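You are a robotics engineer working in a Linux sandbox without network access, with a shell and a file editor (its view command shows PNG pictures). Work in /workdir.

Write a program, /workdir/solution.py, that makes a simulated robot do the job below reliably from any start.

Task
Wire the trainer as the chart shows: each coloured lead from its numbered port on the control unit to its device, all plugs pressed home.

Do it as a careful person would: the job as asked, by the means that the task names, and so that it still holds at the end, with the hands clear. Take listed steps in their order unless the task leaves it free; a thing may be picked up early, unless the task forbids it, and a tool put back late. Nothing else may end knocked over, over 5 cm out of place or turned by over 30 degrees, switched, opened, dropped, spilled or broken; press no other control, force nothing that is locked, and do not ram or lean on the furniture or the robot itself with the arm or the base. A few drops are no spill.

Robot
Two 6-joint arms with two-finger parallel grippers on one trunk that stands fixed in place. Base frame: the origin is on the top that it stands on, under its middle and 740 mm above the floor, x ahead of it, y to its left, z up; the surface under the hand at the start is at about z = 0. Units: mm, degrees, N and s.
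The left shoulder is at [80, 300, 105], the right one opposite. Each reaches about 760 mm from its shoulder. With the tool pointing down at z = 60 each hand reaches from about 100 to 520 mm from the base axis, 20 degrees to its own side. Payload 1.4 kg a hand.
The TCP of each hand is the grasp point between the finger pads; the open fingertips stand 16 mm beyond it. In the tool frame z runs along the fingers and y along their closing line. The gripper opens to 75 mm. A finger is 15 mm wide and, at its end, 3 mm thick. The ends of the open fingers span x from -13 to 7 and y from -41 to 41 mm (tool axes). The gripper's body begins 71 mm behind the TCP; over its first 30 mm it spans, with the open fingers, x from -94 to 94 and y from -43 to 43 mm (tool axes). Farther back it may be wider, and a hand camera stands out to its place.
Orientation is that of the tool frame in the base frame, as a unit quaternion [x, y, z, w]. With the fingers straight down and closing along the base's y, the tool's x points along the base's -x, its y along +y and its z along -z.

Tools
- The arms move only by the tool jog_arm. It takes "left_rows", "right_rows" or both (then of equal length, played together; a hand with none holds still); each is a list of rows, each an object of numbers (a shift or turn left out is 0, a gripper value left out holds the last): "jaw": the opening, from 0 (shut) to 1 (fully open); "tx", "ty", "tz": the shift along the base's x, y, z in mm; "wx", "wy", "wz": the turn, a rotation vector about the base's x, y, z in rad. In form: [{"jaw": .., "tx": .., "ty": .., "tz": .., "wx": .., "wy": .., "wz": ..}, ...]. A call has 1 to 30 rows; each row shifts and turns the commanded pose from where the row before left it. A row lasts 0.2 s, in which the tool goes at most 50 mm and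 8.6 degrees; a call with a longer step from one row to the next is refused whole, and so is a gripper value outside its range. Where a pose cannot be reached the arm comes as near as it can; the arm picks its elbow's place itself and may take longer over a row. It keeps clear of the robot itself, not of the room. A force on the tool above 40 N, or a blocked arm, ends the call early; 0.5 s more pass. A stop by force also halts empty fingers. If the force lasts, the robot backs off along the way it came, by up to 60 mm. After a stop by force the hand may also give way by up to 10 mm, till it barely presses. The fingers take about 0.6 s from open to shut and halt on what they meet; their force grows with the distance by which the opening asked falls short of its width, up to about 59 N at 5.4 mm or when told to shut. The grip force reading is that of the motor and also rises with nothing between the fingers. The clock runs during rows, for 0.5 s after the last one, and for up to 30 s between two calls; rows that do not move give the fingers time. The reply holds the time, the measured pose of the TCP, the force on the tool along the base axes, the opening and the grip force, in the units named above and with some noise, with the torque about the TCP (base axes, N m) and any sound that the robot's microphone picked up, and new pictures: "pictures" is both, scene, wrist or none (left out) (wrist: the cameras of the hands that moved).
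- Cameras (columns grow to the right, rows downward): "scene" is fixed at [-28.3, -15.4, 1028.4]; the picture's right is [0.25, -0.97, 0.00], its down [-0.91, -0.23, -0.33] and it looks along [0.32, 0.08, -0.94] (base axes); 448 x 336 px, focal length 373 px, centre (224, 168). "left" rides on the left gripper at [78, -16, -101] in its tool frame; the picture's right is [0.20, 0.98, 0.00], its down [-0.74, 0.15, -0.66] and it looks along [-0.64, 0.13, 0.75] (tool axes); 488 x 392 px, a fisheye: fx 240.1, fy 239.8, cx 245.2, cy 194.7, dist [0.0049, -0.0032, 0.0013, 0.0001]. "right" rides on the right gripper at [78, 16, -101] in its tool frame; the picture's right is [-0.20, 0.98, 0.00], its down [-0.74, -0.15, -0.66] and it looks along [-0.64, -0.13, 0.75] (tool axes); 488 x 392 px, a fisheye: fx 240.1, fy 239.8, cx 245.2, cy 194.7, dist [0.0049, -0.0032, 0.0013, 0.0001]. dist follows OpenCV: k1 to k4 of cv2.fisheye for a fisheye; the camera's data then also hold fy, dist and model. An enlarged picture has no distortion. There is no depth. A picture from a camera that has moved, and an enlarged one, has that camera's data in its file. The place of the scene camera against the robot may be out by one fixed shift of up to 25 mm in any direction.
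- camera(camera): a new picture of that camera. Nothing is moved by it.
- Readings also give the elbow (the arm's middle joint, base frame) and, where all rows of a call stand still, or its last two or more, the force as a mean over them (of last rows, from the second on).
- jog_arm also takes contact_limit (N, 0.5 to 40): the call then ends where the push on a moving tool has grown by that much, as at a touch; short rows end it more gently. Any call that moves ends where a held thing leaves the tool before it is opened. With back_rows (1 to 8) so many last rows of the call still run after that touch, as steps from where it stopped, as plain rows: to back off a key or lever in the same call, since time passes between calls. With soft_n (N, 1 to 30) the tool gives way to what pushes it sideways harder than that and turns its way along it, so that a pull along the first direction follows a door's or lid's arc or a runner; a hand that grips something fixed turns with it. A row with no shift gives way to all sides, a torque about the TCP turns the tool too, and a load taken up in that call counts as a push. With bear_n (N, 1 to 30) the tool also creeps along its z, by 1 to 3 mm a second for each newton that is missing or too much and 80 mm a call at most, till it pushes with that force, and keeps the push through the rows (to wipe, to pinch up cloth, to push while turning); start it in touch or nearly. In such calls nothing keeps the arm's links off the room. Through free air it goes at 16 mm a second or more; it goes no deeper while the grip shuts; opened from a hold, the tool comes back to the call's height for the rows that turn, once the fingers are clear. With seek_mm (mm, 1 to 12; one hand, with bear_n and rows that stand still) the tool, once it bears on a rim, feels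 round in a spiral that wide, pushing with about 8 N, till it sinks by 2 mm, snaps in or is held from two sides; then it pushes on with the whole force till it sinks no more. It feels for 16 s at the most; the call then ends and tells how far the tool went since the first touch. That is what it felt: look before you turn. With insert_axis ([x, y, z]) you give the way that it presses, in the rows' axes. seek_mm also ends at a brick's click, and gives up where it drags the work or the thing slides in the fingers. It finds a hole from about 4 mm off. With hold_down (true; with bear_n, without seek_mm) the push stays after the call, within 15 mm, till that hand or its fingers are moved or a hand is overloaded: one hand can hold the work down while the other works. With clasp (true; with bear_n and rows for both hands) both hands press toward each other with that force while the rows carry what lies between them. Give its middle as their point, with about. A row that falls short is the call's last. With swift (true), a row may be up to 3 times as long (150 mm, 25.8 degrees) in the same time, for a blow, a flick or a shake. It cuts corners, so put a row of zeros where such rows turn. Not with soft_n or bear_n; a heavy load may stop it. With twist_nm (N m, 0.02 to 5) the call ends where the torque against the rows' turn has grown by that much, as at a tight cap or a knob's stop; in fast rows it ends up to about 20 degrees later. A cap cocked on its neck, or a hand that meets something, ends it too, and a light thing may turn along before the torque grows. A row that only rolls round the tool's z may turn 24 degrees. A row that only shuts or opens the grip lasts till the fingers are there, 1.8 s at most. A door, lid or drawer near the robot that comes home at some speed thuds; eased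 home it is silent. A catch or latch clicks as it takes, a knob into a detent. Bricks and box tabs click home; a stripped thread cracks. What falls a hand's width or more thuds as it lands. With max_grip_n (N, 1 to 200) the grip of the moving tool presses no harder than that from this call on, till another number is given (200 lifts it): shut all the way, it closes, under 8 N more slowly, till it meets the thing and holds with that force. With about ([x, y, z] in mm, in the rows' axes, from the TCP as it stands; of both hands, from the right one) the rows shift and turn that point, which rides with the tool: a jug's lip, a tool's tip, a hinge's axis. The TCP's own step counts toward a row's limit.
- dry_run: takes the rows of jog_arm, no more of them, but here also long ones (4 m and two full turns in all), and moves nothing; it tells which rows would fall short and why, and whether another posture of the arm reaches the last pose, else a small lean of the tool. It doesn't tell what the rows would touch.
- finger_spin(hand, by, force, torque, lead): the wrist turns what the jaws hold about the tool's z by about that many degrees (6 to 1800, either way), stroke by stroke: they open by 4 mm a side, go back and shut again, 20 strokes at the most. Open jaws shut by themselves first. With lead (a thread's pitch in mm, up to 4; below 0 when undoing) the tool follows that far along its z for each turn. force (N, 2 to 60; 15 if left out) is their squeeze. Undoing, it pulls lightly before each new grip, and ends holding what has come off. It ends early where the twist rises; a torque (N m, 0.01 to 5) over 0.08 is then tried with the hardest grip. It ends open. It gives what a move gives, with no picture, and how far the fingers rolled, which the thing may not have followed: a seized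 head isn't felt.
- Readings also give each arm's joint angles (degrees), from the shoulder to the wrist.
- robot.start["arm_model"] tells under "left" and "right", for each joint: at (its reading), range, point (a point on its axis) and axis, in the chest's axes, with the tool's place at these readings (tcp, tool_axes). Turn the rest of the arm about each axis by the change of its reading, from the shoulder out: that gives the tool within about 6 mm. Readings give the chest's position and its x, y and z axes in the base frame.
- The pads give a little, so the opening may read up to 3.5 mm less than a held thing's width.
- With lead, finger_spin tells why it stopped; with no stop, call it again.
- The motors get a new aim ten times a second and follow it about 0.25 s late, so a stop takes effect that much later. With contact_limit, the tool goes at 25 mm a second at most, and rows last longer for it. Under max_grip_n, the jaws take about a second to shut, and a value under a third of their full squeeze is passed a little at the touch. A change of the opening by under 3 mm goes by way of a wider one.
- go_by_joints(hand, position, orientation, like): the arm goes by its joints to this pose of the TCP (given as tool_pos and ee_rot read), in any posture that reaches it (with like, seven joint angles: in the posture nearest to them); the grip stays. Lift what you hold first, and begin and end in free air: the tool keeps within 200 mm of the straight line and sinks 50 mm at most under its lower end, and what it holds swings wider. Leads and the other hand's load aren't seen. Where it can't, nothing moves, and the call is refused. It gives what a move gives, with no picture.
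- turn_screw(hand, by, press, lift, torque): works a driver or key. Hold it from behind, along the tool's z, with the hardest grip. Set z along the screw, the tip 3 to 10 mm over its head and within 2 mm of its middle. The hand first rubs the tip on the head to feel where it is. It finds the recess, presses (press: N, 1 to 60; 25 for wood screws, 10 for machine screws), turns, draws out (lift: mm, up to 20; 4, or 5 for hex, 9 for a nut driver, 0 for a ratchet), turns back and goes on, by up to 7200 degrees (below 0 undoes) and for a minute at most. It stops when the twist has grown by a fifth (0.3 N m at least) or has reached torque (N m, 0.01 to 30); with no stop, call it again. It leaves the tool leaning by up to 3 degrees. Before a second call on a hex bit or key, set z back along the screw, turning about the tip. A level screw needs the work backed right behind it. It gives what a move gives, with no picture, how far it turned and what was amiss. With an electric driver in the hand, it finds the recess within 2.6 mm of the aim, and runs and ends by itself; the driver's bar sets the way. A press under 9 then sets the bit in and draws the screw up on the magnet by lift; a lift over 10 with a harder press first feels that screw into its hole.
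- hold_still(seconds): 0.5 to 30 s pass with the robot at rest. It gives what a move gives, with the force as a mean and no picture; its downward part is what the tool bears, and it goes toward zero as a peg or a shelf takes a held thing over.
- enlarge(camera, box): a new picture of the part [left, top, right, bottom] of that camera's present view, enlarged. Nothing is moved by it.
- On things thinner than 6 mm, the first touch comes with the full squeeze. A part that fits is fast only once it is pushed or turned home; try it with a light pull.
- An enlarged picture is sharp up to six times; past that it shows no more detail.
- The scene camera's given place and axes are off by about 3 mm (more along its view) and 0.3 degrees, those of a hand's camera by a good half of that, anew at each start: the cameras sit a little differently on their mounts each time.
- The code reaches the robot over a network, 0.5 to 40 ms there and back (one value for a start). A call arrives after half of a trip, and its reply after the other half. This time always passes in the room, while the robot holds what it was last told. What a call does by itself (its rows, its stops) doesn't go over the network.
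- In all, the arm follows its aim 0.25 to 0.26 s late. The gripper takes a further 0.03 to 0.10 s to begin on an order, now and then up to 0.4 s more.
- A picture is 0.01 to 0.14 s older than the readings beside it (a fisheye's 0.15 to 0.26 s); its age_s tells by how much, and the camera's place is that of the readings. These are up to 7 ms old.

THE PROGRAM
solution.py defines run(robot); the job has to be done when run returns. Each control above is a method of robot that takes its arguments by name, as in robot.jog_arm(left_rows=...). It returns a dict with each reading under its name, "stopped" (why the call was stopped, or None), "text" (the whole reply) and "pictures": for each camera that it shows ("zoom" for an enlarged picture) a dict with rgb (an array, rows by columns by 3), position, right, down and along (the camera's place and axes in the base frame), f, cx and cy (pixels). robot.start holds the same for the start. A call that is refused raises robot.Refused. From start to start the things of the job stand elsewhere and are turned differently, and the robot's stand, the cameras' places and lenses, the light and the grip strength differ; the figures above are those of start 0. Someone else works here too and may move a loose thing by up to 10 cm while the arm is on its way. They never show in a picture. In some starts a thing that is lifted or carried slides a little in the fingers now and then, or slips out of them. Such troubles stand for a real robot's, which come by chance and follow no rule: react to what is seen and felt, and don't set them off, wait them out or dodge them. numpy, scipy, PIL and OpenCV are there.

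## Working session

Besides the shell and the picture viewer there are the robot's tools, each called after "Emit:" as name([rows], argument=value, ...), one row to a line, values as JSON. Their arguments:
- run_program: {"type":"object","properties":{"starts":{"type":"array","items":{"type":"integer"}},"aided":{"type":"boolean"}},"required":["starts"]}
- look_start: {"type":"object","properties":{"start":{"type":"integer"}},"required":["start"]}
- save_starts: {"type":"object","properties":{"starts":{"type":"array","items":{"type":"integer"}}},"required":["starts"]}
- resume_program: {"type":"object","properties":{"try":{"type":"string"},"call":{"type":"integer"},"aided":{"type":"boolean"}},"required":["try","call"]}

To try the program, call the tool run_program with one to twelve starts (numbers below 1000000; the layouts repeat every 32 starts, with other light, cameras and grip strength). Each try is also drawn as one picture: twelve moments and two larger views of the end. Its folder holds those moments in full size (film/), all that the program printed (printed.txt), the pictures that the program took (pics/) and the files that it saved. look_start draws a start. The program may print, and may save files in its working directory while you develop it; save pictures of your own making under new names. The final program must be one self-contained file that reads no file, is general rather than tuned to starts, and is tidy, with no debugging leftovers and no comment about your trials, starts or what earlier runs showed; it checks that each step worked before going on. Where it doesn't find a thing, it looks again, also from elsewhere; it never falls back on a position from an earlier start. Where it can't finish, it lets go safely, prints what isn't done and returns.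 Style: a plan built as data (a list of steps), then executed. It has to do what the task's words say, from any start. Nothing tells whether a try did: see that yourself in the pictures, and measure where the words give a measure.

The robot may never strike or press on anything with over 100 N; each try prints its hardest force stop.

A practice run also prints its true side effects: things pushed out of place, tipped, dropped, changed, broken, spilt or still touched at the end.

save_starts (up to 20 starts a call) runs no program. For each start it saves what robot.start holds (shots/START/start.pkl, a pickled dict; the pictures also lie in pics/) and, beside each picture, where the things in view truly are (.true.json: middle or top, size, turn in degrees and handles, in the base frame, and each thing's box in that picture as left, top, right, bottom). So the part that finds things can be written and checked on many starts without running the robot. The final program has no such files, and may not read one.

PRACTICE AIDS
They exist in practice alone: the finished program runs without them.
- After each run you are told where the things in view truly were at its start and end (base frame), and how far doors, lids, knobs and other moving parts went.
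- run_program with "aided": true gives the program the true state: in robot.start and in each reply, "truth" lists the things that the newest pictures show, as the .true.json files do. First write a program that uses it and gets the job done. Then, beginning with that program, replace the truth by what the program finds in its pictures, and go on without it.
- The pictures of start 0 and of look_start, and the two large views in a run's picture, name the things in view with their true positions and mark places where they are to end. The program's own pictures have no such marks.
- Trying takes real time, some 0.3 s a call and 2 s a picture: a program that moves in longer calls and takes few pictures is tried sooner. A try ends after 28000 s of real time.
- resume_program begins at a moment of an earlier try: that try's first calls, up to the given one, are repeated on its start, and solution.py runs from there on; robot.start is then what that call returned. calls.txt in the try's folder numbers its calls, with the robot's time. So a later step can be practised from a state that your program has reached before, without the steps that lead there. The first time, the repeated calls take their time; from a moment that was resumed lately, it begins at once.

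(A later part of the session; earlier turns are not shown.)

```bash
cd /workdir && cat src/c_arm.py src/d_plug.py src/e_hand.py
```

```text
# ---------------------------------------------------------------- the arms

JOINTS = [0, 1, 3, 4, 5, 6]
DEAD_BAND = np.radians([0.45, 1.15, 1.0, 0.8, 0.8, 0.7])
PLAY = np.radians([0.18, 0.1, 0.1, 0.09, 0.1, 0.06])
STIFFNESS = 1000 * np.array([80, 80, 80, 10, 10, 10.0])
FULL_OPENING = 75.0
FOOT_X, FOOT_TOP, FOOT_RADIUS = 28.0, 63.0, 109.0
ROW_KEYS = ("tx", "ty", "tz", "wx", "wy", "wz")


def tool_pose(x, y, z, yaw, tilt):
    """Fingers down, closing across the heading `yaw`, and swung ahead by `tilt`."""
    return placed(x, y, z, yaw, 180 - tilt)


class Arm:
    """Kinematics and motion of one arm. Poses are in the base frame, as the motors read them."""

    def __init__(self, robot, side):
        self.robot, self.side, self.sign = robot, side, 1 if side == "left" else -1
        model, chest = robot.start["arm_model"][side], np.array(robot.start["chest position"])
        self.zero = np.radians(model["at"])[JOINTS]
        self.limits = np.radians(model["range"])[JOINTS]
        self.pivots = np.array(model["point"])[JOINTS] + chest
        self.axes = unit(np.array(model["axis"])[JOINTS])
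        self.home = frame(Rotation.from_matrix(np.array(model["tool_axes"]).T).as_matrix(), model["tcp"] + chest)
        self.mount = inverse(self.home) @ Picture(robot.start["pictures"][side]).reading
        self.joints, self.heard_pop, self.astray = self.zero, False, False
        self.note(robot.start)
        self.aim = self.motors
        self.lead = np.array([-DEAD_BAND, DEAD_BAND])

    def forward(self, joints):
        """The tool's pose and its Jacobian."""
        link, pivots, axes = np.eye(4), [], []
        for pivot, axis, angle in zip(self.pivots, self.axes, joints - self.zero):
            pivots.append(carry(link, pivot))
            axes.append(link[:3, :3] @ axis)
            rotation = turn(axis * angle)
            link = link @ frame(rotation, pivot - rotation @ pivot)
        pose = link @ self.home
        return pose, np.r_[np.cross(axes, pose[:3, 3] - pivots).T, np.transpose(axes)]

    def solve(self, pose, joints=None):
        """Joint angles for a pose of the tool, and by how many mm they miss it."""
        joints = np.array(self.zero if joints is None else joints)
        weights = np.array([1, 1, 1, 200, 200, 200.0])
        for _ in range(40):
            reached, slope = self.forward(joints)
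            miss, slope = step_between(reached, pose) * weights, slope * weights[:, None]
            if np.linalg.norm(miss) < 1e-3:
                break
            change = np.linalg.solve(slope.T @ slope + 20 * np.eye(6), slope.T @ miss)
            joints = np.clip(joints + change * min(1, 0.4 / (abs(change).max() + 1e-9)), *self.limits.T)
        return joints, np.linalg.norm(miss)

    def note(self, reply):
        pose = frame(Rotation.from_quat(reply[self.side + "_ee_rot"]).as_matrix(), reply[self.side + "_tool_pos"])
        self.motors = self.solve(pose, np.radians(reply[self.side + "_joint angles"])[JOINTS])[0]
        self.joints = np.clip(self.joints, self.motors - PLAY, self.motors + PLAY)
        self.opening = reply[self.side + "_grip_width"]
        self.heard_pop |= "pop" in str(reply.get("heard"))
        self.reply = reply

    def off_foot(self, pose, margin=0):
        """The shift that keeps the back of the hand's camera off the arm's own foot."""
        back = carry(pose, (114, -21 * self.sign, -94))
        away = back - (FOOT_X, self.pivots[0, 1], min(back[2], FOOT_TOP))
        return unit(away) * max(FOOT_RADIUS + margin - np.linalg.norm(away), 0)

    def play(self, rows, **options):
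        """Plays rows. After one that falls short the aim is only roughly known, which `astray` tells."""
        for first in range(0, len(rows), 30):
            self.note(self.robot.jog_arm(**{self.side + "_rows": rows[first:first + 30]}, **options))
            short = "out of reach" in self.reply["text"]
            if self.reply["stopped"] or short:
                self.aim, self.astray = self.motors, short
                return False
        return True

    def glide(self, aims, stride=25.0, rest=2, opening=None):
        """Moves the aim in straight lines through the poses of these joint angles, `stride` mm a row."""
        def divided(poses, length):
            for start, end in itertools.pairwise(poses):
                step = step_between(start, end)
                count = int(max(np.linalg.norm(step[:3]), 240 * np.linalg.norm(step[3:])) / length) + 1
                yield from (shifted(start, step * part / count) for part in range(1, count + 1))
        now, *goals = [self.forward(aim)[0] for aim in [self.aim, *aims]]
        clear = [shifted(pose, self.off_foot(pose)) for pose in divided([now] + goals, stride)]
        poses = [now, *divided([now] + clear, 35.5)]
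        rows = [dict(zip(ROW_KEYS, step_between(a, b).tolist())) for a, b in itertools.pairwise(poses)]
        if opening is not None:
            rows[0]["jaw"] = opening / FULL_OPENING
        self.aim = self.solve(poses[-1], aims[-1])[0] if self.off_foot(goals[-1]).any() else aims[-1]
        return self.play(rows + [{"tx": 0.0}] * rest)

    def swing(self, joints):
        """Goes to these joint angles through free air, by the robot's own way where the straight one fails."""
        if not self.glide([joints], 35.0) or self.astray:
            pose = self.forward(joints)[0]
            self.note(self.robot.go_by_joints(hand=self.side, position=pose[:3, 3].tolist(),
                                              orientation=Rotation.from_matrix(pose[:3, :3]).as_quat().tolist(),
                                              like=np.degrees(np.insert(joints, 2, 0)).tolist()))
            self.aim, self.astray = self.motors if self.reply["stopped"] else joints, False

    def led(self, joints, since):
        """The aim that brings the joints from `since` to these angles against their friction."""
        share = np.clip((joints - since) / np.radians(0.4) + 0.5, 0, 1)
        return joints + self.lead[0] + share * (self.lead[1] - self.lead[0])

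    def steer(self, joints, stride=25.0, opening=None):
        """One move to these joint angles. Learns from it by how much the aim has to lead each joint."""
        before = self.joints
        if not self.glide([self.led(joints, before)], stride, 2, opening):
            return False
        lag = np.clip(self.aim - self.joints, -2.5 * DEAD_BAND, 2.5 * DEAD_BAND)
        for way, sign in enumerate((-1, 1)):
            self.lead[way] += 0.35 * (lag - self.lead[way]) * (sign * (self.joints - before) > np.radians(0.7))
        return True


# ---------------------------------------------------------------- plugs

HUES = {"red": 2.0, "yellow": 47.0, "green": 135.0, "blue": 218.0}
BODY_HALF, BODY_LENGTH, BODY_ROUND = 7.5, 30.0, 3.0
PIN_LENGTH, BOOT_LENGTH = 10.0, 11.0


def body_points():
    """The surface of a plug's body. A plug's frame lies in the body's middle, with x along the pin."""
    ways = np.unique(unit(np.array(list(itertools.product((0, 0.5, 1), repeat=3))[1:])).round(6), axis=0)
    corner = np.array([BODY_LENGTH / 2, BODY_HALF, BODY_HALF]) + BODY_ROUND * (ways - 1)
    return np.vstack([corner * signs for signs in itertools.product((-1, 1), repeat=3)])


def round_points(*rings):
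    """The surface of a round part of a plug, from pairs of x and radius."""
    angles = np.arange(24) * np.pi / 12
    return np.vstack([np.c_[np.full(24, x), radius * np.cos(angles), radius * np.sin(angles)] for x, radius in rings])


BODY = body_points()
BOOT = round_points((-BODY_LENGTH / 2, 4.3), (-BODY_LENGTH / 2 - BOOT_LENGTH, 2.9))


def likeness(picture, colour):
    """How much of a lead's colour each pixel has, whatever its shade: from 0 to 1."""
    hue, _, value = cv2.split(cv2.cvtColor(picture.rgb, cv2.COLOR_RGB2HSV))
    chroma = value - picture.rgb.min(2)
    off = abs((hue - HUES[colour] + 180) % 360 - 180)
    share = np.clip((chroma / (value + 25) - 0.08) / 0.27, 0, 1) * np.clip((30 - off) / 12, 0, 1)
    return cv2.GaussianBlur(share, (0, 0), 0.6)


def cover(shape, points):
    """A mask of the points' convex hull."""
    mask = np.zeros(shape, np.float32)
    cv2.fillConvexPoly(mask, cv2.convexHull(np.clip(16 * points, -2e5, 2e5).astype(np.int32)), 1, shift=4)
    return mask


def outline(pose, surface, spacing=1.0):
    """Points of a convex part's outline as a camera sees it in `pose`, with inward normals and tangents."""
    seen = carry(pose, surface)
    order = cv2.convexHull((1000 * seen[:, :2] / seen[:, 2:]).astype(np.float32), returnPoints=False)[:, 0]
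    corners = surface[np.r_[order, order[0]]]
    sight = unit(corners - inverse(pose)[:3, 3])
    run = np.r_[0, np.cumsum(np.linalg.norm(np.cross(np.diff(corners, axis=0), sight[1:]), axis=1) + 1e-6)]
    stops = np.arange(0, run[-1], spacing)
    side = np.searchsorted(run, stops, "right") - 1
    tangents = np.diff(corners, axis=0)[side]
    points = corners[side] + tangents * ((stops - run[side]) / np.diff(run)[side])[:, None]
    normals = unit(np.cross(tangents, sight[side]))
    normals *= np.sign(((surface.mean(0) - points) * normals).sum(1))[:, None]
    return points, normals, np.cross(sight[side], normals)


def lying_plugs(picture, camera, colour, around=(-200, 0), span=(260, 680)):
    """The plugs of one colour that lie on the table, each as its rating (about 1 if clearly seen) and pose."""
    x, y = np.meshgrid(*[middle + np.arange(-half, half) for middle, half in zip(around, span)])
    pixels = picture.project(carry(inverse(camera), np.stack([x, y, 0 * x + BODY_HALF], -1)))
    valid = (picture.shows(pixels) * (x < 4)).astype(np.float32)
    tint = picture.sample(likeness(picture, colour), pixels) * valid
    value = picture.sample(picture.rgb.max(2), pixels)
    dark = np.clip(2.2 - 3.2 * value / np.median(value[valid > 0]), 0, 1) * valid * (1 - tint)
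    left, found, window = tint.copy(), [], (80, 80)
    for _ in range(5):
        _, thickest, _, (column, row) = cv2.minMaxLoc(cv2.GaussianBlur(left, (0, 0), 5)[50:-50, 50:-50])
        if thickest < 0.5:
            break
        near = np.s_[row:row + 100, column:column + 100]
        middle = np.array([x[0, column + 50], y[row + 50, 0]])

        def shadow(pose, surface):
            rays = carry(pose, surface) - camera[:3, 3]
            return cover(window, camera[:2, 3] + rays[:, :2] * (BODY_HALF - camera[2, 3]) / rays[:, 2:] - middle + 40)
        rated = []
        for yaw in range(-180, 180, 10):
            pose = placed(*middle, BODY_HALF, yaw)
            body, boot = shadow(pose, BODY), shadow(pose, BOOT)
            if (camera[:2, 3] - middle) @ pose[:2, 0] > 0:
                boot *= 1 - body
            body *= 1 - boot
            rim = cv2.dilate(body, np.ones((7, 7))) - body
            score = cv2.matchTemplate(left[near], body / body.sum() - 0.7 * rim / rim.sum(), cv2.TM_CCORR)
            score += 0.3 * cv2.matchTemplate(dark[near], boot / (boot.sum() + 8), cv2.TM_CCORR)
            _, best, _, at = cv2.minMaxLoc(score)
            rated.append((best, at, shifted(pose, np.subtract(at, 10)), body))
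        best, at, pose, body = max(rated, key=lambda entry: entry[0])
        left[near][at[1]:at[1] + 80, at[0]:at[0] + 80] *= 1 - cv2.dilate(body, np.ones((5, 5)))
        left[row + 46:row + 55, column + 46:column + 55] = 0
        found.append((best, pose))
    return found


def plug_edges(pose, held):
    """The outlines of a plug's body and boot that a camera sees when the plug has this pose before it."""
    body, boot = outline(pose, BODY, 0.7), outline(pose, BOOT, 0.7)
    eye = inverse(pose)[:3, 3]
    rays = body[0][:, None] + unit(eye - body[0])[:, None] * np.arange(1, 40)[:, None]
    behind = (rays[..., 0] < -BODY_LENGTH / 2) & (rays[..., 0] > -45)
    clear = ~(behind & (np.linalg.norm(rays[..., 1:], axis=2) < 4.6)).any(1)
    if held:
        clear &= (body[0][:, 0] < -11.5) | (abs(body[0][:, 1]) < 4.6)
    rays = boot[0][:, None] + unit(eye - boot[0])[:, None] * np.arange(1, 40)[:, None]
    bare = ~(abs(rays) < (BODY_LENGTH / 2, BODY_HALF, BODY_HALF)).all(2).any(1) & (boot[0][:, 0] > -25)
    return [np.vstack([a[clear], b[bare]]) for a, b in zip(body, boot)]


def fit_outlines(picture, image, edges, expected, spread, reaches, start=None):
    """Fits a thing's pose before the camera to its `edges`. `spread` is the doubt in the thing's own axes.

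    Returns the pose and the share of its outlines that agree with it.
    """
    covariance = np.diag(np.r_[spread[:3], np.radians(spread[3:])] ** 2)
    step = np.zeros(6) if start is None else step_between(np.eye(4), inverse(expected) @ start)
    for reach in reaches:
        pose = expected @ shifted(np.eye(4), step)
        points, normals, tangents = edges(pose)
        pixels, across, scale, found = find_edges(picture, image, carry(pose, points), normals @ pose[:3, :3].T,
                                                  tangents @ pose[:3, :3].T, reach, 0.8)
        across = across / np.hypot(0.4, (0.08 + 0.3 * (reach - 0.4)) * scale)[:, None]

        def misfit(trial):
            model = picture.project(carry(expected @ shifted(np.eye(4), trial), points[found]))
            return ((model - pixels[found]) * across[found]).sum(1)
        step, rest, _ = robust_fit(misfit, covariance, step, 0.3, 3)
    return expected @ shifted(np.eye(4), step), (abs(rest) < 2).sum() / len(points)


def fit_plug(picture, expected, spread, held, start=None, reaches=(2.5, 1.8, 1.2, 0.8, 0.5, 0.4)):
    image = cv2.GaussianBlur(picture.rgb - 0.6 * picture.rgb.mean(2, keepdims=True), (0, 0), 1.0)
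    return fit_outlines(picture, image, lambda pose: plug_edges(pose, held), expected, spread, reaches, start)


# ---------------------------------------------------------------- the hands

FINGER_SECTIONS = [((7, -11), 5, 19), ((10, -28), 9, -14), ((10, -48), 28, -54), ((10, -48), 28, -75)]
FINGER_END = np.array([(5.5, 0.1, 16), (-5.3, 0.1, 16), (5.5, 3, 16), (-5.3, 2.5, 16),
                       (5.5, 0.1, 0), (-19.8, 0.1, 0), (5.5, 5.9, 0), (-19.8, 4.5, 0)])


class Hand(Arm):
    """An arm that keeps track of where its tool truly is in the trainer frame.

    A Kalman filter holds the trainer's pose in the base frame, each joint's offset and its sag under load.
    """

    def __init__(self, robot, side):
        super().__init__(robot, side)
        self.lens = Picture(robot.start["pictures"][side])
        self.trainer = None
        self.errors = np.zeros(18)
        self.doubt = np.diag(np.r_[[20.0] * 3, np.radians([0.7, 0.7, 3] + [2] * 6 + [1.5] * 6)] ** 2)
        self.seen_at = self.joints

    def offsets(self, joints, errors):
        pose, slope = self.forward(joints)
        weight = carry(pose, [-40, 0, -130]) - pose[:3, 3]
        load = (slope[2] + np.cross(slope[3:].T, weight)[:, 2]) / [400, 400, 300, 100, 100, 100]
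        return errors[6:12] + errors[12:] * load

    def tool(self, joints=None, errors=None):
        joints, errors = self.joints if joints is None else joints, self.errors if errors is None else errors
        return inverse(shifted(self.trainer, errors[:6])) @ self.forward(joints + self.offsets(joints, errors))[0]

    def joints_for(self, tool):
        """The joint readings at which the tool truly has this pose, and by how many mm they miss it."""
        joints, miss = self.solve(shifted(self.trainer, self.errors[:6]) @ tool, self.joints)
        return joints - self.offsets(joints - self.offsets(joints, self.errors), self.errors), miss

    def obstacles(self):
        """The corners of convex things that stand before the camera, in the tool's frame."""
        fingers = [[(x, side * (self.opening / 2 + y), z) for xs, thick, z in FINGER_SECTIONS[k:k + 2]
                    for x in xs for y in (-2, thick)] for side in (-1, 1) for k in range(3)]
        return fingers + [list(itertools.product((8, -90), (-48, 48), (-60, -130)))]

    def hidden(self):
        """A mask of what these obstacles hide."""
        mask = np.zeros(self.lens.grey.shape, np.float32)
        for corners in map(np.array, self.obstacles()):
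            pixels = self.lens.project(carry(inverse(self.mount), (corners[:, None] + corners).reshape(-1, 3) / 2))
            cv2.fillConvexPoly(mask, cv2.convexHull(pixels.astype(np.int32)), 1)
        return mask

    def enlarge(self, middle, half, balance):
        left, top = np.clip(np.round(middle - half), 0, self.lens.size - 2 * half).astype(int).tolist()
        reply = self.robot.enlarge(camera=self.side, box=[left, top, left + 2 * half, top + 2 * half])
        return Picture(reply["pictures"]["zoom"], balance)

    def shoot(self):
        self.note(self.robot.jog_arm(**{self.side + "_rows": [{"tx": 0.0}]}, pictures="wrist"))
        return Picture(self.reply["pictures"][self.side])

    def centre_camera(self):
        """Corrects the camera's place on the gripper by where it sees the fingertips against the table."""
        def edges(pose):
            fingers = [outline(pose, (FINGER_END + (0, self.opening / 2, 0)) * (1, side, 1), 0.5) for side in (-1, 1)]
            points, normals, tangents = map(np.vstack, zip(*fingers))
            return [part[points[:, 2] > 5] for part in (points, normals, tangents)]
        whole = self.shoot()
        picture = self.enlarge(whole.project(carry(inverse(self.mount), (0, 0, 12))), 42, whole.balance)
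        dark = -cv2.GaussianBlur(np.minimum(picture.rgb.max(2), 120), (0, 0), 1.0)
        fits = [fit_outlines(picture, dark, edges, inverse(self.mount), [2, 2, 2, 0.3, 0.3, 0.3],
                             (5, 4, 2.5, 1.5, 1, 0.7), inverse(self.mount) @ placed(y=y)) for y in (-3, 0, 3)]
        seen, share = max(fits, key=lambda fit: fit[1])
        if share > 0.7:
            self.mount = inverse(seen)
        return share > 0.7

    def find_trainer(self):
        whole = self.shoot()
        hidden = self.hidden()
        guesses = [placed(0, 0, SOCKET_Z, roll=roll) @ inverse(placed(x, 0, SOCKET_Z, yaw)) @ whole.reading
                   for x in range(380, 580, 20) for yaw in range(-12, 13, 4) for roll in (-4.5, -1.5, 1.5, 4.5)]
        loose = np.diag(np.r_[[20.0] * 3, np.radians([4] * 3)] ** 2)
        fits = [fit_face([whole], hidden, camera, loose, camera, (5, 4, 3, 2, 1.2, 0.7))
                for camera in match_face(whole, hidden, guesses, 200, 50)[:5]]
        camera, _, agreeing, share = max(fits, key=lambda fit: fit[2])
        if agreeing < 120 or share < 0.5:
            return False
        trainer = whole.reading @ inverse(camera)
        self.trainer = placed(trainer[0, 3], trainer[1, 3], 0, yaw_of(trainer))
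        return self.look(start=camera)

    def look(self, start=None):
        """Takes pictures, enlarged where most of the trainer's face shows, and corrects the filter by them."""
        whole = self.shoot()
        hidden, expected = self.hidden(), self.tool() @ self.mount
        back = inverse(expected if start is None else start)
        pixels = whole.project(carry(back, FACE_POINTS))
        pixels = pixels[whole.shows(pixels) & (whole.sample(hidden, pixels[None])[0] == 0)]
        pixels = pixels[abs(pixels[:, 0] - whole.centre[0]) < 200]
        self.pictures = [whole]
        for _ in range(2):
            if len(pixels) > 15:
                near = abs(pixels[:, None] - pixels).max(2) < 66
                group = near[near.sum(1).argmax()]
                self.pictures.append(self.enlarge((pixels[group].min(0) + pixels[group].max(0)) / 2, 70, whole.balance))
                pixels = pixels[~group]

        moved = np.minimum(abs(self.joints - self.seen_at), 0.3)
        self.doubt[6:12, 6:12] += np.diag(np.radians(0.08) ** 2 + np.radians(0.4) ** 2 * moved / 0.3)
        self.seen_at = self.joints
        slope = np.stack([step_between(expected, self.tool(errors=self.errors + d) @ self.mount) / 1e-4
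                          for d in np.eye(len(self.errors)) * 1e-4], 1)
        covariance = slope @ self.doubt @ slope.T
        fit = fit_face(self.pictures, hidden, expected, covariance, expected if start is None else start,
                       (4, 3, 2, 1.2, 0.7, 0.6))
        if fit[3] < 0.55:
            guesses = [shifted(expected, [x, 0, 0, roll, 0, yaw]) for x in (-10, 0, 10)
                       for roll in (-0.03, 0, 0.03) for yaw in (-0.03, 0, 0.03)]
            fit = max([fit] + [fit_face(self.pictures, hidden, expected, covariance, camera, (4, 3, 2, 1.2, 0.7, 0.6))
                               for camera in match_face(whole, hidden, guesses, 30, 24)[:2]], key=lambda f: f[2])
        camera, left, agreeing, share = fit
        if agreeing < 20 or share < 0.5:
            return False
        gain = self.doubt @ slope.T @ np.linalg.inv(covariance)
        for _ in range(2):
            self.errors = self.errors + gain @ step_between(self.tool() @ self.mount, camera)
        self.doubt -= gain @ (covariance - left) @ gain.T
        return True

    def go(self, *tools, stride=25.0, opening=None):
        """Moves through these poses of the tool, ending within a few mm of the last."""
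        aims = [self.joints_for(tool)[0] for tool in tools]
        if len(aims) > 1 and not self.glide(aims[:-1], stride, 0, opening):
            return False
        return self.steer(aims[-1], stride, opening)

    def settle(self, tool, tolerance):
        """Adds to the aim what the joints still lack for this pose of the tool."""
        for _ in range(2):
            if np.linalg.norm(self.tool()[:3, 3] - tool[:3, 3]) > tolerance:
                self.glide([self.aim + self.joints_for(tool)[0] - self.joints], 6.0)
```

```bash
cd /workdir && cat src/f_work.py
```

```text
# ---------------------------------------------------------------- handling plugs

TIP = np.array([BODY_LENGTH / 2 + PIN_LENGTH, 0, 0])
HOME_DEPTH, LEAST_DEPTH, SEATED_DEPTH = 9.6, 8.6, 7.5
WORK_OPENING, HOVER = 28.0, 36.0
CARRY_Z, REACH_ACROSS = 150.0, 150.0
PLUG_BOX = list(itertools.product((-26, 17), (-9.5, 9.5), (-9.5, 9.5)))
JOINT_MARGINS = np.radians([(5, 5), (5, 5), (30, 5), (5, 5), (5, 5), (5, 5)])
TRAINER_BOXES = [(-8, 335, 10), (0, 100, 92), (0, 322, 71), (10, 322, 118), (100, 335, 400)]
GRIPPER_EDGES = np.array([(x, side * (WORK_OPENING / 2 + 3 + 0.3 * (16 - z)), z) for z in range(16, -72, -3)
                          for x in (0.98 * z - 21, 6) for side in (-1, 0, 1)]
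                         + list(itertools.product((-94, 100), (-43, 43), (-71, -101))))

Hold = collections.namedtuple("Hold", "along tilt yaw")
HOLDS = [Hold(along, tilt, yaw) for along in (0, -42) for tilt, yaw in ((35, 0), (0, 0), (35, 180), (0, 180))]
WORK_HOLD = HOLDS[0]


class Trouble(Exception):
    """A step has not worked. The message tells what was seen or felt."""


def grip(hold):
    """The tool's pose in the frame of the plug whose body or cable it holds."""
    ahead, height = (6, 9) if hold.along else (13, 13.5)
    return placed(hold.along, yaw=hold.yaw) @ tool_pose(-ahead * hold.tilt / WORK_HOLD.tilt, 0, height, 0, hold.tilt)


def in_socket(socket, depth=HOME_DEPTH):
    """The pose of a plug whose pin is this deep in a socket."""
    return placed(depth - TIP[0], SOCKET_Y[socket], SOCKET_Z)


def raised(pose, height):
    return shifted(pose, [0, 0, height])


def upright(plug):
    """A lying plug's pose as the fingers take it: square to the table, and following its slope as far as they can."""
    pitch = np.clip(-np.degrees(np.arcsin(plug[2, 0])), -6, 30)
    return placed(*plug[:2, 3], max(plug[2, 3], BODY_HALF), yaw_of(plug), pitch)


def behind(x):
    """Where a plug that lies at x, or is to end there, is raised or lowered."""
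    return np.clip(x - 55, -215, -130)


def apart(a, b):
    return np.linalg.norm(a[:2, 3] - b[:2, 3])


def room_for(tool):
    """How far the gripper stays from the trainer in this pose."""
    x, y, z = carry(tool, GRIPPER_EDGES).T
    return min(np.max([front - x, abs(y) - half, z - top], 0).min() for front, half, top in TRAINER_BOXES)


class Worker(Hand):
    """A hand that finds, takes, lays down and plugs in plugs. `held` is a held plug's pose in the tool's frame."""

    def __init__(self, robot, side, depths):
        self.held = self.hold = None
        self.depths = depths
        super().__init__(robot, side)

    def obstacles(self):
        plugs = [inverse(self.tool()) @ in_socket(socket) for socket in self.depths]
        plugs += [] if self.held is None else [self.held]
        return super().obstacles() + [carry(plug, PLUG_BOX) for plug in plugs if (inverse(self.mount) @ plug)[2, 3] > 30]

    def can_reach(self, tool):
        joints, miss = self.joints_for(tool)
        pose = self.forward(joints)[0]
        return (miss < 1 and (np.c_[joints - self.limits[:, 0], self.limits[:, 1] - joints] > JOINT_MARGINS).all()
                and (self.sign * carry(pose, [(0, 0, 0), (0, 0, -186)])[:, 1] > -REACH_ACROSS).all()
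                and not self.off_foot(pose, 4).any())

    @functools.lru_cache(maxsize=None)
    def can_take(self, x, y, yaw, hold=WORK_HOLD):
        tool = placed(x, y, BODY_HALF, yaw) @ grip(hold)
        return room_for(tool) > 2 and self.can_reach(tool)

    @functools.lru_cache(maxsize=None)
    def can_plug_in(self, socket):
        return self.can_reach(in_socket(socket, HOME_DEPTH + 10) @ grip(WORK_HOLD))

    def view_from(self, viewpoint):
        """Goes to a pose of the base frame that is given for the left hand and mirrored for the right."""
        x, y, z, yaw, tilt = viewpoint
        joints = self.solve(tool_pose(x, self.sign * y, z, self.sign * yaw, tilt))[0]
        if abs(self.opening - WORK_OPENING) > 4:
            self.set_jaws(WORK_OPENING)
        if abs(joints - self.aim).max() > 1e-3:
            self.swing(joints)

    def move(self, *tools, **options):
        if not self.go(*tools, **options):
            raise Trouble(f"the {self.side} arm was stopped: {self.reply['stopped'] or 'out of reach'}")

    def bring(self, *plugs, **options):
        """Moves the held plug through these poses."""
        self.move(*[plug @ inverse(self.held) for plug in plugs], **options)

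    def set_jaws(self, opening):
        self.play([{"jaw": opening / FULL_OPENING}, {"tx": 0.0}])

    def camera(self):
        return self.tool() @ self.mount

    def close_up(self, pose):
        """An enlarged picture of the place of a plug."""
        point = (inverse(self.camera()) @ pose)[:3, 3]
        half = int(np.clip(8500 / np.linalg.norm(point), 42, 80))
        return self.enlarge(self.lens.project(point), half, self.pictures[0].balance)

    def make_out(self, picture, colour, guess):
        """The plug that lies near `guess` in an enlarged picture: its pose, and how well it is seen."""
        camera = self.camera()
        found = [pose for rating, pose in lying_plugs(picture, camera, colour, guess[:2, 3], (80, 80)) if rating > 0.55]
        if not found:
            return guess, 0
        lying = min(found, key=lambda pose: apart(pose, guess))
        seen, share = fit_plug(picture, inverse(camera) @ lying, [3, 3, 1, 1, 1, 6], False)
        if share < 0.85:
            sight = lying[:3, 3] - camera[:3, 3]
            starts = [shifted(lying, sight * height / sight[2]) @ placed(yaw=yaw, pitch=pitch)
                      for height, pitch in ((0, 0), (5, 0), (9, 30)) for yaw in (0, 180)]
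            fits = [fit_plug(picture, inverse(camera) @ start, [4, 4, 3, 12, 10, 8], False) for start in starts + [guess]]
            seen, share = max([(seen, share + 0.06)] + fits, key=lambda fit: fit[1])
        return camera @ seen, share

    def depth_in(self, socket, colour):
        """How deep a plug of this colour is seen to sit in a socket: minus infinity if it is not there."""
        picture, back = self.close_up(in_socket(socket)), inverse(self.camera())
        fits = [fit_plug(picture, back @ in_socket(socket, depth), [2, 0.7, 0.7, 4, 3, 3], False)
                for depth in (HOME_DEPTH, 6, 2)]
        seen, share = max(fits, key=lambda fit: fit[1])
        body = cover(picture.grey.shape, picture.project(carry(seen, BODY))) > 0
        if share > 0.45 and likeness(picture, colour)[body].mean() > 0.4:
            return carry(self.camera() @ seen, TIP)[0]
        return -np.inf

    def others_in_the_way(self, colour, plug, hold):
        """Whether another lead lies where the fingers would close on it or round it."""
        picture = self.close_up(plug @ placed(hold.along))
        foreign = np.max([likeness(picture, other) for other in HUES if other != colour], 0) > 0.5
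        heights = (-5.5,) if hold.along else (-5.5, BODY_HALF + 2)
        back = inverse(self.camera()) @ plug @ placed(hold.along, yaw=hold.yaw)
        for z in heights:
            corners = list(itertools.product((-12, 3), (-13, 13) if z < 0 else (-9, 9), (z,)))
            zone = cover(foreign.shape, picture.project(carry(back, corners))) > 0
            if zone.any() and foreign[zone].mean() > 0.04:
                return True
        return False

    def see_held(self):
        """Measures how the plug sits in the fingers, and gives its pose."""
        if self.opening < 10:
            self.held = None
            raise Trouble("the plug is no longer in the fingers")
        self.look()
        picture = self.enlarge(self.lens.project((inverse(self.mount) @ self.held)[:3, 3]), 42, self.pictures[0].balance)
        expected, spread = inverse(self.mount) @ self.held, [3, 1, 3, 1.5, 6, 1.5]
        seen, share = fit_plug(picture, expected, spread, True, reaches=(0.9, 0.7, 0.5, 0.4))
        if share < 0.8:
            fits = [fit_plug(picture, expected @ placed(x, 0, z), spread, True) for x in (-5, 0, 5) for z in (-3, 0, 3)]
            seen, share = max([(seen, share + 0.05)] + fits, key=lambda fit: fit[1])
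        if share < 0.55:
            raise Trouble("the plug cannot be made out in the fingers")
        self.held = self.mount @ seen
        return self.tool() @ self.held

    def get_over(self, colour, plug, hold):
        """Hovers over a lying plug, and gives its pose as seen from there."""
        for _ in range(3):
            self.move(raised(upright(plug) @ grip(hold), HOVER), stride=35.0)
            self.look()
            plug, share = self.make_out(self.close_up(plug), colour, plug)
            if share < 0.4:
                raise Trouble(f"the {colour} plug is not where it was seen")
            tool = upright(plug) @ grip(hold)
            if room_for(tool) < 0 or self.joints_for(tool)[1] > 1:
                break
            miss = step_between(self.tool(), tool)
            if np.linalg.norm(miss[:2]) < 11 and abs(miss[5]) < np.radians(10):
                return upright(plug)
        raise Trouble(f"the hand does not get over the {colour} plug")

    def grasp(self, plug, hold):
        self.move(raised(plug @ grip(hold), 20), plug @ grip(hold), stride=10.0)
        self.settle(plug @ grip(hold), 2.5)
        self.set_jaws(0)
        reached = inverse(self.tool()) @ plug
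        self.held, self.hold = frame(inverse(grip(hold))[:3, :3], reached[:3, 3] * (1, 0, 1)), hold
        least, most = (1, 7) if hold.along else (12.5, 15.3)
        if not least < self.opening < most:
            width = self.opening
            self.let_go()
            raise Trouble(f"the fingers shut on {width:.1f} mm, which is not the lead alone")

    def lift(self):
        """Draws the held plug backward, out from under whatever lies on its front."""
        plug = self.tool() @ self.held
        away = shifted(plug, [min(0, -25 * plug[0, 0]), -25 * plug[1, 0], 30])
        self.bring(raised(plug, 6), away, stride=14.0)
        if not self.hold.along:
            self.see_held()

    def carry_to(self, target):
        """Lifts the lead over the others and lowers it behind the target, so that it is drawn and not swept."""
        start = self.tool() @ self.held
        top = min(CARRY_Z, 50 + apart(start, target))
        tops = [placed(x, pose[1, 3], top, yaw_of(pose))
                for x, pose in ((behind(start[0, 3] + 45), start), (behind(target[0, 3]), target))]
        for a, b in itertools.pairwise([start, *tops, raised(tops[1], min(0, 70 - top)), target]):
            step = step_between(a, b)
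            count = int(np.linalg.norm(step[:3]) / 95) + 1
            for part in range(1, count + 1):
                self.bring(shifted(a, step * part / count), stride=32.0)
                if np.linalg.norm(step_between(self.tool(), self.tool(self.aim))[:3]) > 28:
                    raise Trouble("the lead is caught and holds the hand back")
                if self.opening < (0.7 if self.hold.along else 10):
                    self.held = None
                    raise Trouble("the lead has slipped out of the fingers")

    def let_go(self):
        self.glide([self.joints], 12.0, 0)
        self.set_jaws(WORK_OPENING)
        self.held = None
        self.go(raised(self.tool() @ placed(z=-12), 8), raised(self.tool() @ placed(z=-30), 25), stride=14.0)

    def lay(self, spot):
        self.carry_to(raised(spot @ placed(-15), 22))
        self.look()
        self.bring(spot, stride=10.0)
        self.let_go()

    def leaning(self, joints, force):
        """The aim at which the arm, held at these joint angles, pushes the plug ahead with this force."""
        pose, slope = self.forward(joints)
        plug = pose @ self.held
        push = force * plug[:3, 0]
        return joints + slope.T @ np.r_[push, np.cross(carry(plug, TIP) - pose[:3, 3], push)] / STIFFNESS

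    def tip_at(self, socket):
        """How deep the held plug's tip is in a socket, and how far off its middle."""
        tip = carry(self.see_held(), TIP) - (0, SOCKET_Y[socket], SOCKET_Z)
        return tip[0], np.linalg.norm(tip[1:])

    def start_pin(self, socket):
        """Carries the held plug to a socket and sets its pin into the mouth."""
        self.carry_to(in_socket(socket, -28))
        self.see_held()
        for _ in range(10):
            if room_for(in_socket(socket) @ inverse(self.held)) < 0.5:
                raise Trouble("the plug sits too far back in the fingers")
            self.bring(in_socket(socket, -14), stride=10.0)
            self.bring(in_socket(socket, -2), stride=6.0)
            if self.tip_at(socket)[1] > 1.9:
                continue
            joints = self.joints_for(in_socket(socket, 3) @ inverse(self.held))[0]
            self.glide([self.led(joints, self.joints)], 3.0, 1)
            self.glide([self.leaning(self.aim, 4)], 6.0, 2)
            depth, off = self.tip_at(socket)
            if depth > 1.0 and off < 1.3:
                return
        raise Trouble(f"the pin does not find socket {socket}")

    def press_home(self, socket):
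        for force in (22, 27, 32):
            plug = self.tool() @ self.held
            joints = self.joints_for(plug @ placed(HOME_DEPTH - carry(plug, TIP)[0]) @ inverse(self.held))[0]
            self.glide([self.leaning(joints, force)] * 4 + [joints], 35.0, 1)
            depth, off = self.tip_at(socket)
            if depth > LEAST_DEPTH and off < 2:
                return self.let_go()
            if depth < 1 or off > 2:
                break
        raise Trouble(f"the plug does not go home in socket {socket}")
```

```bash
cd /workdir && cat src/g_plan.py src/h_run.py
```

```text
# ---------------------------------------------------------------- planning

# The two ends of a lead follow each other, the left one first, so `end ^ 1` is the other end.
ENDS = [(colour, socket) for colour, *sockets in CHART for socket in sorted(sockets, key=SOCKET_Y.get, reverse=True)]
HOME_PLACES = np.array([(HOME_DEPTH - TIP[0], SOCKET_Y[socket], 0) for _, socket in ENDS])
SPOTS = np.array([(x, y, 0.0) for x in range(-175, -60, 35) for y in range(-300, 301, 30)])
CABLE_LENGTH, DRAG_FROM, TAUT_AT = 380.0, 230.0, 300.0
SEEN_BLUR, FORESEEN_BLUR = 2.0, 8.0

# `places` holds x, y and heading of each plug, `cables` the points of each lead with their blur in mm,
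# and `levels` rises with the time at which each lead was last laid over the others.
Layout = collections.namedtuple("Layout", "places loose cables levels")
Step = collections.namedtuple("Step", "action hand end hold target outcome")
Draft = collections.namedtuple("Draft", "score paid layout steps")


def cable_course(a, b):
    """Where leads are expected to lie between plugs at the places a and b, as x, y and blur."""
    ways = [-np.c_[np.cos(np.radians(end[:, 2])), np.sin(np.radians(end[:, 2]))] for end in (a, b)]
    boots = [end[:, :2] + 26 * way for end, way in zip((a, b), ways)]
    gap = np.linalg.norm(boots[1] - boots[0], axis=1, keepdims=True)
    slack = 0.6 * np.sqrt(np.maximum(CABLE_LENGTH ** 2 - gap ** 2, 0))
    inward = 0.36 * np.clip((gap - 90) / 150, 0, 1) * (boots[1] - boots[0])
    t = np.linspace(0, 1, 24)[:, None, None]
    curve = ((1 - t) ** 3 * boots[0] + 3 * (1 - t) ** 2 * t * (boots[0] + slack * ways[0] + inward)
             + 3 * (1 - t) * t ** 2 * (boots[1] + slack * ways[1] - inward) + t ** 3 * boots[1])
    points = np.concatenate([a[None, :, :2], curve, b[None, :, :2]]).swapaxes(0, 1)
    return np.dstack([points, np.full(points.shape[:2], FORESEEN_BLUR)])


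def crowding(places, cable):
    """How much a lead is in the way of fingers that take plugs at these places: from 0 to 1."""
    gaps = np.hypot(places[..., 0, None] - cable[..., None, :, 0], places[..., 1, None] - cable[..., None, :, 1])
    return expit(((17 - gaps) / cable[..., None, :, 2]).max(-1, initial=-99))


def crowded(layout, end, places):
    return sum(crowding(places, cable) for lead, cable in enumerate(layout.cables) if lead != end // 2)


def on_top(levels, end):
    return np.where(np.arange(len(CHART)) == end // 2, levels.max() + 1, levels)


def tangling(places, loose, lower, upper, cable, covering):
    """The cost of lifting one lead from under another, which drags that along, and hooks it if their plugs alternate."""
    gaps = cdist(cable[:, :2], covering[..., :2].reshape(-1, 2)).min(0, initial=99).reshape(covering.shape[:-1])
    sides = places[..., 2 * lower:2 * lower + 2, 1, None] - places[..., None, 2 * upper:2 * upper + 2, 1]
    alternate = np.sign(sides).prod((-1, -2)) < 0
    return (gaps.min(-1, initial=99) < 12) * (0.5 + 0.5 * loose[..., 2 * upper:2 * upper + 2].any(-1) + alternate)


def strain(left, right):
    """The cost of having a lead's plugs so far apart that one is dragged, or so close that the lead curls."""
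    spread = np.linalg.norm(left[..., :2] - right[..., :2], axis=-1)
    return (np.maximum(spread - DRAG_FROM, 0) / 130) ** 2 + (np.maximum(65 - left[..., 1] + right[..., 1], 0) / 55) ** 2


class Planner:
    """A beam search for the order of moves that wires all leads without laying one over a loose plug."""

    def __init__(self, hands, layout, setbacks):
        self.hands, self.layout, self.setbacks = hands, layout, setbacks

    @staticmethod
    def stretch(hand, y):
        """A small cost for reaching across to the other arm's side."""
        return np.maximum(-(y + hand.trainer[1, 3]) * hand.sign, 0) / 600

    def moves_needed(self, end, places):
        """About how many moves take a plug from each of these places to its socket."""
        counts = []
        for x, y, yaw in (np.round(places / (35, 30, 20)) * (35, 30, 20)).tolist():
            takers = [hand for hand in self.hands if all(hand.can_take(x - 10, y, yaw + off) for off in (-20, 20))]
            counts.append(1 if any(hand.can_plug_in(ENDS[end][1]) for hand in takers) else 2 if takers else 3)
        return np.array(counts)

    def choices(self, layout, end):
        """The ways to move a plug: hand, hold, cost and the places that it can be brought to."""
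        x, y, yaw = place = layout.places[end]
        as_seen = (place == self.layout.places[end]).all()
        lead, found = end // 2, False
        buried = sum(tangling(layout.places, layout.loose, lead, other, layout.cables[lead], layout.cables[other])
                     for other in np.flatnonzero(layout.levels > layout.levels[lead]))
        for hold, hand in itertools.product(HOLDS if as_seen else [WORK_HOLD], self.hands):
            if hold != WORK_HOLD and found:
                break
            if as_seen:
                able = hand.can_take(round(x), round(y), round(yaw), hold)
            else:
                able = all(hand.can_take(round(x / 35) * 35 - 10, round(y / 30) * 30, round(yaw / 20) * 20 + off)
                           for off in (-20, 20))
            if not able:
                continue
            pinch = carry(placed(x, y, 0, yaw), [(hold.along, 0, 0)])
            cost = 1 + 0.3 * (hold != WORK_HOLD) + 3 * crowded(layout, end, pinch)[0]
            cost += self.stretch(hand, y) + as_seen * self.setbacks[end, hand.side, hold.along]
            found |= hold == WORK_HOLD and (cost < 2.5 or not as_seen)
            if hold == WORK_HOLD:
                targets = [spot for spot in SPOTS.tolist() if hand.can_take(*spot)]
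                targets += [HOME_PLACES[end]] * bool(hand.can_plug_in(ENDS[end][1]))
            else:
                def tool_yaw(heading):
                    return (heading + hold.yaw + 180) % 360 - 180
                near = SPOTS[np.linalg.norm(SPOTS[:, :2] - place[:2], axis=1) < 130, :2].tolist()
                targets = [(*spot, heading) for heading in ((-100, 100) if hold.yaw else (0,)) for spot in near
                           if abs(tool_yaw(heading) - tool_yaw(yaw)) < 150 and hand.can_take(*spot, heading, hold)]
            if targets:
                yield hand, hold, cost + buried, np.array(targets, float)

    def outcomes(self, layout, end, targets):
        """For each target of a plug: where all plugs then lie, its lead's course, and what the move costs."""
        other, left = end ^ 1, end & ~1
        places = np.repeat(layout.places[None], len(targets), 0)
        places[:, end] = targets
        cost = strain(places[:, left], places[:, left + 1])
        cost += np.linalg.norm(targets[:, :2] - layout.places[end, :2], axis=1) / 3000
        cost += 0.3 * (targets[:, 0] < -150)
        lowered = np.c_[behind(targets[:, 0]), targets[:, 1]]
        span = layout.places[other, :2] - lowered
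        length = np.linalg.norm(span, axis=1) + 1e-6
        if layout.loose[other]:
            places[:, other, :2] -= span * np.maximum(1 - DRAG_FROM / length, 0)[:, None]
            turned = np.clip((length - 150) / 100, 0, 1)
            places[:, other, 2] += turned * (45 * np.sign(span[:, 1]) - places[:, other, 2])
        else:
            cost = np.where((targets == HOME_PLACES[end]).all(1), 0, cost + 9 * (length > TAUT_AT))
        return places, cable_course(places[:, end], places[:, other]), cost

    def outlook(self, layout, end, places, courses):
        """About what is left to pay after each of these outcomes."""
        loose = layout.loose & (places != HOME_PLACES).any(2)
        foreign = np.arange(len(ENDS)) // 2 != end // 2
        left = 3 * crowding(places, courses) * foreign
        for plug in np.flatnonzero(layout.loose):
            where = places[:1, plug] if foreign[plug] else places[:, plug]
            left[:, plug] += self.moves_needed(plug, where)
            left[:, plug] += 3 * sum(crowding(where, cable) for lead, cable in enumerate(layout.cables)
                                     if lead not in (plug // 2, end // 2))
        pending = np.minimum(strain(HOME_PLACES[0::2], places[:, 1::2]), strain(places[:, 0::2], HOME_PLACES[1::2]))
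        buried = sum(tangling(places, loose, lead, end // 2, cable, courses)
                     for lead, cable in enumerate(layout.cables) if lead != end // 2 and layout.loose[2 * lead:][:2].any())
        return ((left * loose).sum(1) + (np.minimum(pending, 1.3) * loose[:, 0::2] * loose[:, 1::2]).sum(1)
                + buried * np.where(loose[:, end] | loose[:, end ^ 1], 0.2, 1))

    def grow(self, draft):
        """The most promising drafts that are one move longer."""
        layout = draft.layout
        for end in np.flatnonzero(layout.loose):
            for hand, hold, price, targets in self.choices(layout, end):
                places, courses, costs = self.outcomes(layout, end, targets)
                costs += draft.paid + price + self.stretch(hand, targets[:, 1])
                scores = costs + self.outlook(layout, end, places, courses)
                for k in {*scores.argsort()[:2], len(targets) - 1}:
                    home = (targets[k] == HOME_PLACES[end]).all()
                    cables = [courses[k] if lead == end // 2 else old for lead, old in enumerate(layout.cables)]
                    loose = layout.loose & ~(home & (np.arange(len(ENDS)) == end))
                    after = Layout(places[k], loose, cables, on_top(layout.levels, end))
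                    step = Step("plug in" if home else "lay down", hand, end, hold, targets[k], after)
                    yield Draft(scores[k], costs[k], after, draft.steps + [step])

    @staticmethod
    def best_of(drafts, count):
        """The best drafts that differ from each other, with no more than three that took the same plugs in turn."""
        chosen, kinds = {}, collections.Counter()
        for draft in sorted(drafts, key=lambda draft: draft.score):
            key = np.round(draft.layout.places[:, :2] / 50).astype(int).tobytes()
            kind = draft.layout.loose.tobytes(), draft.steps[-1].action == "lay down" and draft.steps[-1].end
            if key not in chosen and kinds[kind] < 3 and len(chosen) < count:
                chosen[key] = draft
                kinds[kind] += 1
        return list(chosen.values())

    def plan(self, width=12):
        """Each round plugs in one more plug, after up to three moves that only lay plugs elsewhere."""
        beam = [Draft(0.0, 0.0, self.layout, [])]
        while True:
            drafts, further = beam, []
            for _ in range(4):
                grown = [longer for draft in drafts for longer in self.grow(draft)]
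                further = self.best_of(further + [d for d in grown if d.steps[-1].action == "plug in"], width)
                limit = further[0].score + 2.5 if further else np.inf
                drafts = self.best_of([d for d in grown if d.steps[-1].action == "lay down" and d.score < limit], width)
            if not further:
                self.cost = beam[0].score
                return beam[0].steps
            beam = further


# ---------------------------------------------------------------- the job

# Poses of the left tool in the base frame: x, y, z, heading and tilt.
REST, PARK = (240, 290, 230, -25, 12), (190, 390, 300, 10, 0)
VIEWPOINTS = [(270, 150, 220, 0, 20), REST, (220, 150, 250, 0, 0), (300, 330, 220, 5, 10), (200, 220, 200, -20, -15)]
TABLE_VIEWS = [(230, 300, 170, 0, -10), (230, 200, 170, 0, -10), (230, 380, 170, 30, -10)]
TABLE_GRID = np.stack(np.meshgrid(np.arange(-400, -10, 2.0), np.arange(-470, 470, 2.0), [2.0]), -1)[:, :, 0]
MOST_PLANS = 40


class Bench:
    """What is known of the leads, and the steps that change it."""

    def __init__(self, robot):
        self.depths, self.plugs, self.layout = {}, {}, None
        self.hands = [Worker(robot, side, self.depths) for side in ("left", "right")]
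        self.levels = np.zeros(len(CHART))
        self.setbacks = collections.Counter()

    def find_trainer(self):
        for hand in self.hands:
            for viewpoint in TABLE_VIEWS:
                hand.view_from(viewpoint)
                if hand.centre_camera():
                    break
            for viewpoint in VIEWPOINTS:
                hand.view_from(viewpoint)
                if hand.find_trainer():
                    break
            else:
                raise Trouble(f"the {hand.side} camera does not find the trainer")
            hand.view_from(REST)

    def unplugged(self, colour):
        return [end for end, (its, socket) in enumerate(ENDS) if its == colour and socket not in self.depths]

    def sight_plugs(self, hands, colour, found):
        """Adds the loose plugs of one colour that these hands see to `found`, each with how well it is seen."""
        sightings = [(rating - apart(pose, hand.camera()) / 2500, pose, hand) for hand in hands for rating, pose
                     in lying_plugs(hand.pictures[0], hand.camera(), colour, span=(260, 520)) if pose[0, 3] < -14]
        known = [self.plugs[end] for end in self.unplugged(colour) if end in self.plugs]
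        for rating, pose, hand in sorted(sightings, key=lambda sighting: -sighting[0]):
            if rating < 0.3 or sum(share > 0.8 for _, share in found) >= len(self.unplugged(colour)):
                break
            if any(apart(pose, other) < 14 and share > 0.8 for other, share in found):
                continue
            same = [old for old in known if apart(old, pose) < 4 and abs(old[:3, 0] @ pose[:3, 0]) > 0.96]
            pose, share = (same[0], 0.85) if same and rating > 0.65 else hand.make_out(hand.close_up(pose), colour, pose)
            twins = [other for other in found if apart(pose, other[0]) < 14]
            if share > max([0.45] + [its for _, its in twins]) and pose[0, 3] < -12 and pose[2, 3] < 27:
                found[:] = [other for other in found if apart(pose, other[0]) >= 14] + [(pose, share)]

    def sight_cables(self, hands):
        """The points of the table that each lead covers, as the nearest camera sees them."""
        nearest, tints = np.full(TABLE_GRID.shape[:2], np.inf), np.zeros((len(CHART),) + TABLE_GRID.shape[:2])
        for hand in hands:
            picture, points = hand.pictures[0], carry(inverse(hand.camera()), TABLE_GRID)
            pixels, distance = picture.project(points), np.linalg.norm(points, axis=2)
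            better = picture.shows(pixels) & (picture.sample(hand.hidden(), pixels) == 0) & (distance < nearest)
            nearest[better] = distance[better]
            tints[:, better] = [picture.sample(likeness(picture, colour), pixels)[better] for colour, *_ in CHART]
        cells = [np.unique(np.round(TABLE_GRID[tint > 0.4, :2] / 5), axis=0) * 5 for tint in tints]
        return [np.c_[points, np.full(len(points), SEEN_BLUR)] for points in cells]

    def survey(self):
        """Finds the loose plugs and the cables, from more viewpoints while a plug is missing."""
        found, cables = {colour: [] for colour in HUES}, []
        for viewpoint in [REST] + [other for other in VIEWPOINTS if other != REST]:
            missing = [colour for colour in HUES if sum(share > 0.65 for _, share in found[colour]) < len(self.unplugged(colour))]
            if not missing:
                break
            for hand in self.hands:
                hand.view_from(viewpoint)
            hands = [hand for hand in self.hands if hand.look()]
            cables = cables or hands and self.sight_cables(hands)
            for colour in missing:
                self.sight_plugs(hands, colour, found[colour])
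        self.rest()
        before, self.plugs = self.plugs, {}
        for colour in HUES:
            ends = self.unplugged(colour)
            poses = [pose for pose, _ in sorted(found[colour], key=lambda entry: -entry[1])[:len(ends)]]
            self.plugs.update(zip(ends, sorted(poses, key=lambda pose: -pose[1, 3])))
        for end, side, along in list(self.setbacks):
            if end not in self.plugs or end not in before or apart(before[end], self.plugs[end]) > 30:
                del self.setbacks[end, side, along]
        places, cables = HOME_PLACES.copy(), cables or [np.zeros((0, 3))] * len(CHART)
        for end, pose in self.plugs.items():
            places[end] = *pose[:2, 3], yaw_of(pose)
        for end, (_, socket) in enumerate(ENDS):
            if socket in self.depths:
                overhang = [(x, SOCKET_Y[socket] + y, SEEN_BLUR) for x in range(-70, 0, 15) for y in (-12, 12)]
                cables[end // 2] = np.vstack([cables[end // 2], overhang])
        self.layout = Layout(places, np.isin(np.arange(len(ENDS)), list(self.plugs)), cables, self.levels)

    def rest(self):
        for hand in self.hands:
            hand.view_from(REST)

    def make_room(self, hand):
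        for other in self.hands:
            if other is not hand:
                other.view_from(PARK)

    def nearest_hand(self, y):
        return min(self.hands, key=lambda hand: abs(carry(hand.trainer, (0, y, 0))[1] - hand.pivots[0, 1]))

    def inspect(self):
        """Measures from above how deep each plug sits that was plugged in, and forgets those that have come out."""
        seen = dict.fromkeys(self.depths, -np.inf)
        for aside, y in itertools.product((0, 30), (228, 0, -228)):
            group = [(colour, socket) for colour, socket in ENDS
                     if abs(SOCKET_Y[socket] - y) < 100 and seen.get(socket, HOME_DEPTH) < SEATED_DEPTH]
            if group:
                hand = self.nearest_hand(y)
                self.make_room(hand)
                hand.go(tool_pose(-35 - aside, y + aside, 140, 0, 10), stride=35.0)
                hand.look()
                seen.update({socket: max(seen[socket], hand.depth_in(socket, colour)) for colour, socket in group})
        self.depths.clear()
        self.depths.update({socket: depth for socket, depth in seen.items() if depth > -5})
        for hand in self.hands:
            hand.heard_pop = False
        self.rest()

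    def make_plan(self):
        pressing = [Step("press home", self.nearest_hand(SOCKET_Y[socket]), end, WORK_HOLD, HOME_PLACES[end], self.layout)
                    for end, (_, socket) in enumerate(ENDS) if self.depths.get(socket, HOME_DEPTH) < SEATED_DEPTH]
        return pressing + Planner(self.hands, self.layout, self.setbacks).plan()

    def press_again(self, step):
        hand, socket = step.hand, ENDS[step.end][1]
        plug = in_socket(socket, self.depths[socket])
        hand.move(raised(plug @ grip(step.hold), HOVER), stride=35.0)
        hand.look()
        hand.grasp(plug, step.hold)
        try:
            hand.see_held()
            hand.press_home(socket)
        finally:
            if hand.held is not None:
                hand.let_go()
        self.depths[socket] = HOME_DEPTH

    def move_plug(self, step):
        hand, (colour, socket) = step.hand, ENDS[step.end]
        plug = hand.get_over(colour, self.plugs[step.end], step.hold)
        if hand.others_in_the_way(colour, plug, step.hold) and self.setbacks[step.end, hand.side, step.hold.along] < 4:
            for other in self.hands:
                self.setbacks[step.end, other.side, step.hold.along] += 2
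            raise Trouble(f"another lead lies in the way of the {colour} plug")
        hand.grasp(plug, step.hold)
        self.levels = on_top(self.levels, step.end)
        try:
            hand.lift()
            if step.action == "lay down":
                hand.lay(placed(*step.target[:2], BODY_HALF, step.target[2]))
            else:
                hand.start_pin(socket)
                hand.press_home(socket)
                self.depths[socket] = HOME_DEPTH
        except Trouble:
            if hand.held is not None:
                self.put_back(hand, plug)
            raise

    @staticmethod
    def put_back(hand, plug):
        """Lays a held plug where it was taken from, and lets go whatever happens."""
        now = hand.tool() @ hand.held
        clear = shifted(now, [min(0, -60 - now[0, 3]), 0, 0])
        height = max(now[2, 3], min(CARRY_Z, apart(now, plug)))
        way = [clear, raised(clear, height - now[2, 3]), raised(plug @ placed(-25), height - plug[2, 3]), raised(plug, 20)]
        if hand.go(*[pose @ inverse(hand.held) for pose in way]):
            hand.go(raised(plug, 2) @ inverse(hand.held), stride=10.0)
        hand.let_go()

    def as_foreseen(self, done, coming):
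        """Whether the table looks as the plan expected after one step, so that the coming one still suits it."""
        ahead = np.array([self.layout.places[coming.end], coming.target])[:1 + (coming.action == "lay down")]
        return ((self.layout.loose == done.outcome.loose).all() and coming.hold == WORK_HOLD
                and (abs(self.layout.places - done.outcome.places) < (20, 20, 20)).all()
                and coming.hand.can_take(*ahead[0].round()) and crowded(self.layout, coming.end, ahead).max() < 0.05)

    def execute(self, plan):
        """Carries out a plan's steps in turn, till one fails or the leads lie otherwise than it expected."""
        actions = {"plug in": self.move_plug, "lay down": self.move_plug, "press home": self.press_again}
        for step, coming in itertools.zip_longest(plan, plan[1:]):
            self.make_room(step.hand)
            try:
                actions[step.action](step)
            except Trouble as trouble:
                print(f"Trying anew: {trouble}.")
                self.setbacks[step.end, step.hand.side, step.hold.along] += 1
                coming = None
            self.rest()
            if any(hand.heard_pop for hand in self.hands) or len(self.depths) == len(ENDS):
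                self.inspect()
            self.survey()
            if coming is None or not self.as_foreseen(step, coming):
                return

    def undone(self):
        return [f"{colour} lead in socket {socket}" for colour, socket in ENDS if self.depths.get(socket, 0) < SEATED_DEPTH]


def run(robot):
    bench = Bench(robot)
    try:
        bench.find_trainer()
        bench.survey()
        for _ in range(MOST_PLANS):
            plan = bench.make_plan()
            if not plan:
                break
            bench.execute(plan)
    except (Trouble, robot.Refused) as trouble:
        print(f"Stopped: {trouble}")
        for hand in bench.hands:
            if hand.held is not None:
                hand.let_go()
    bench.rest()
    print("Not done: " + ", ".join(bench.undone()) if bench.undone() else "All leads are wired as the chart shows.")
```

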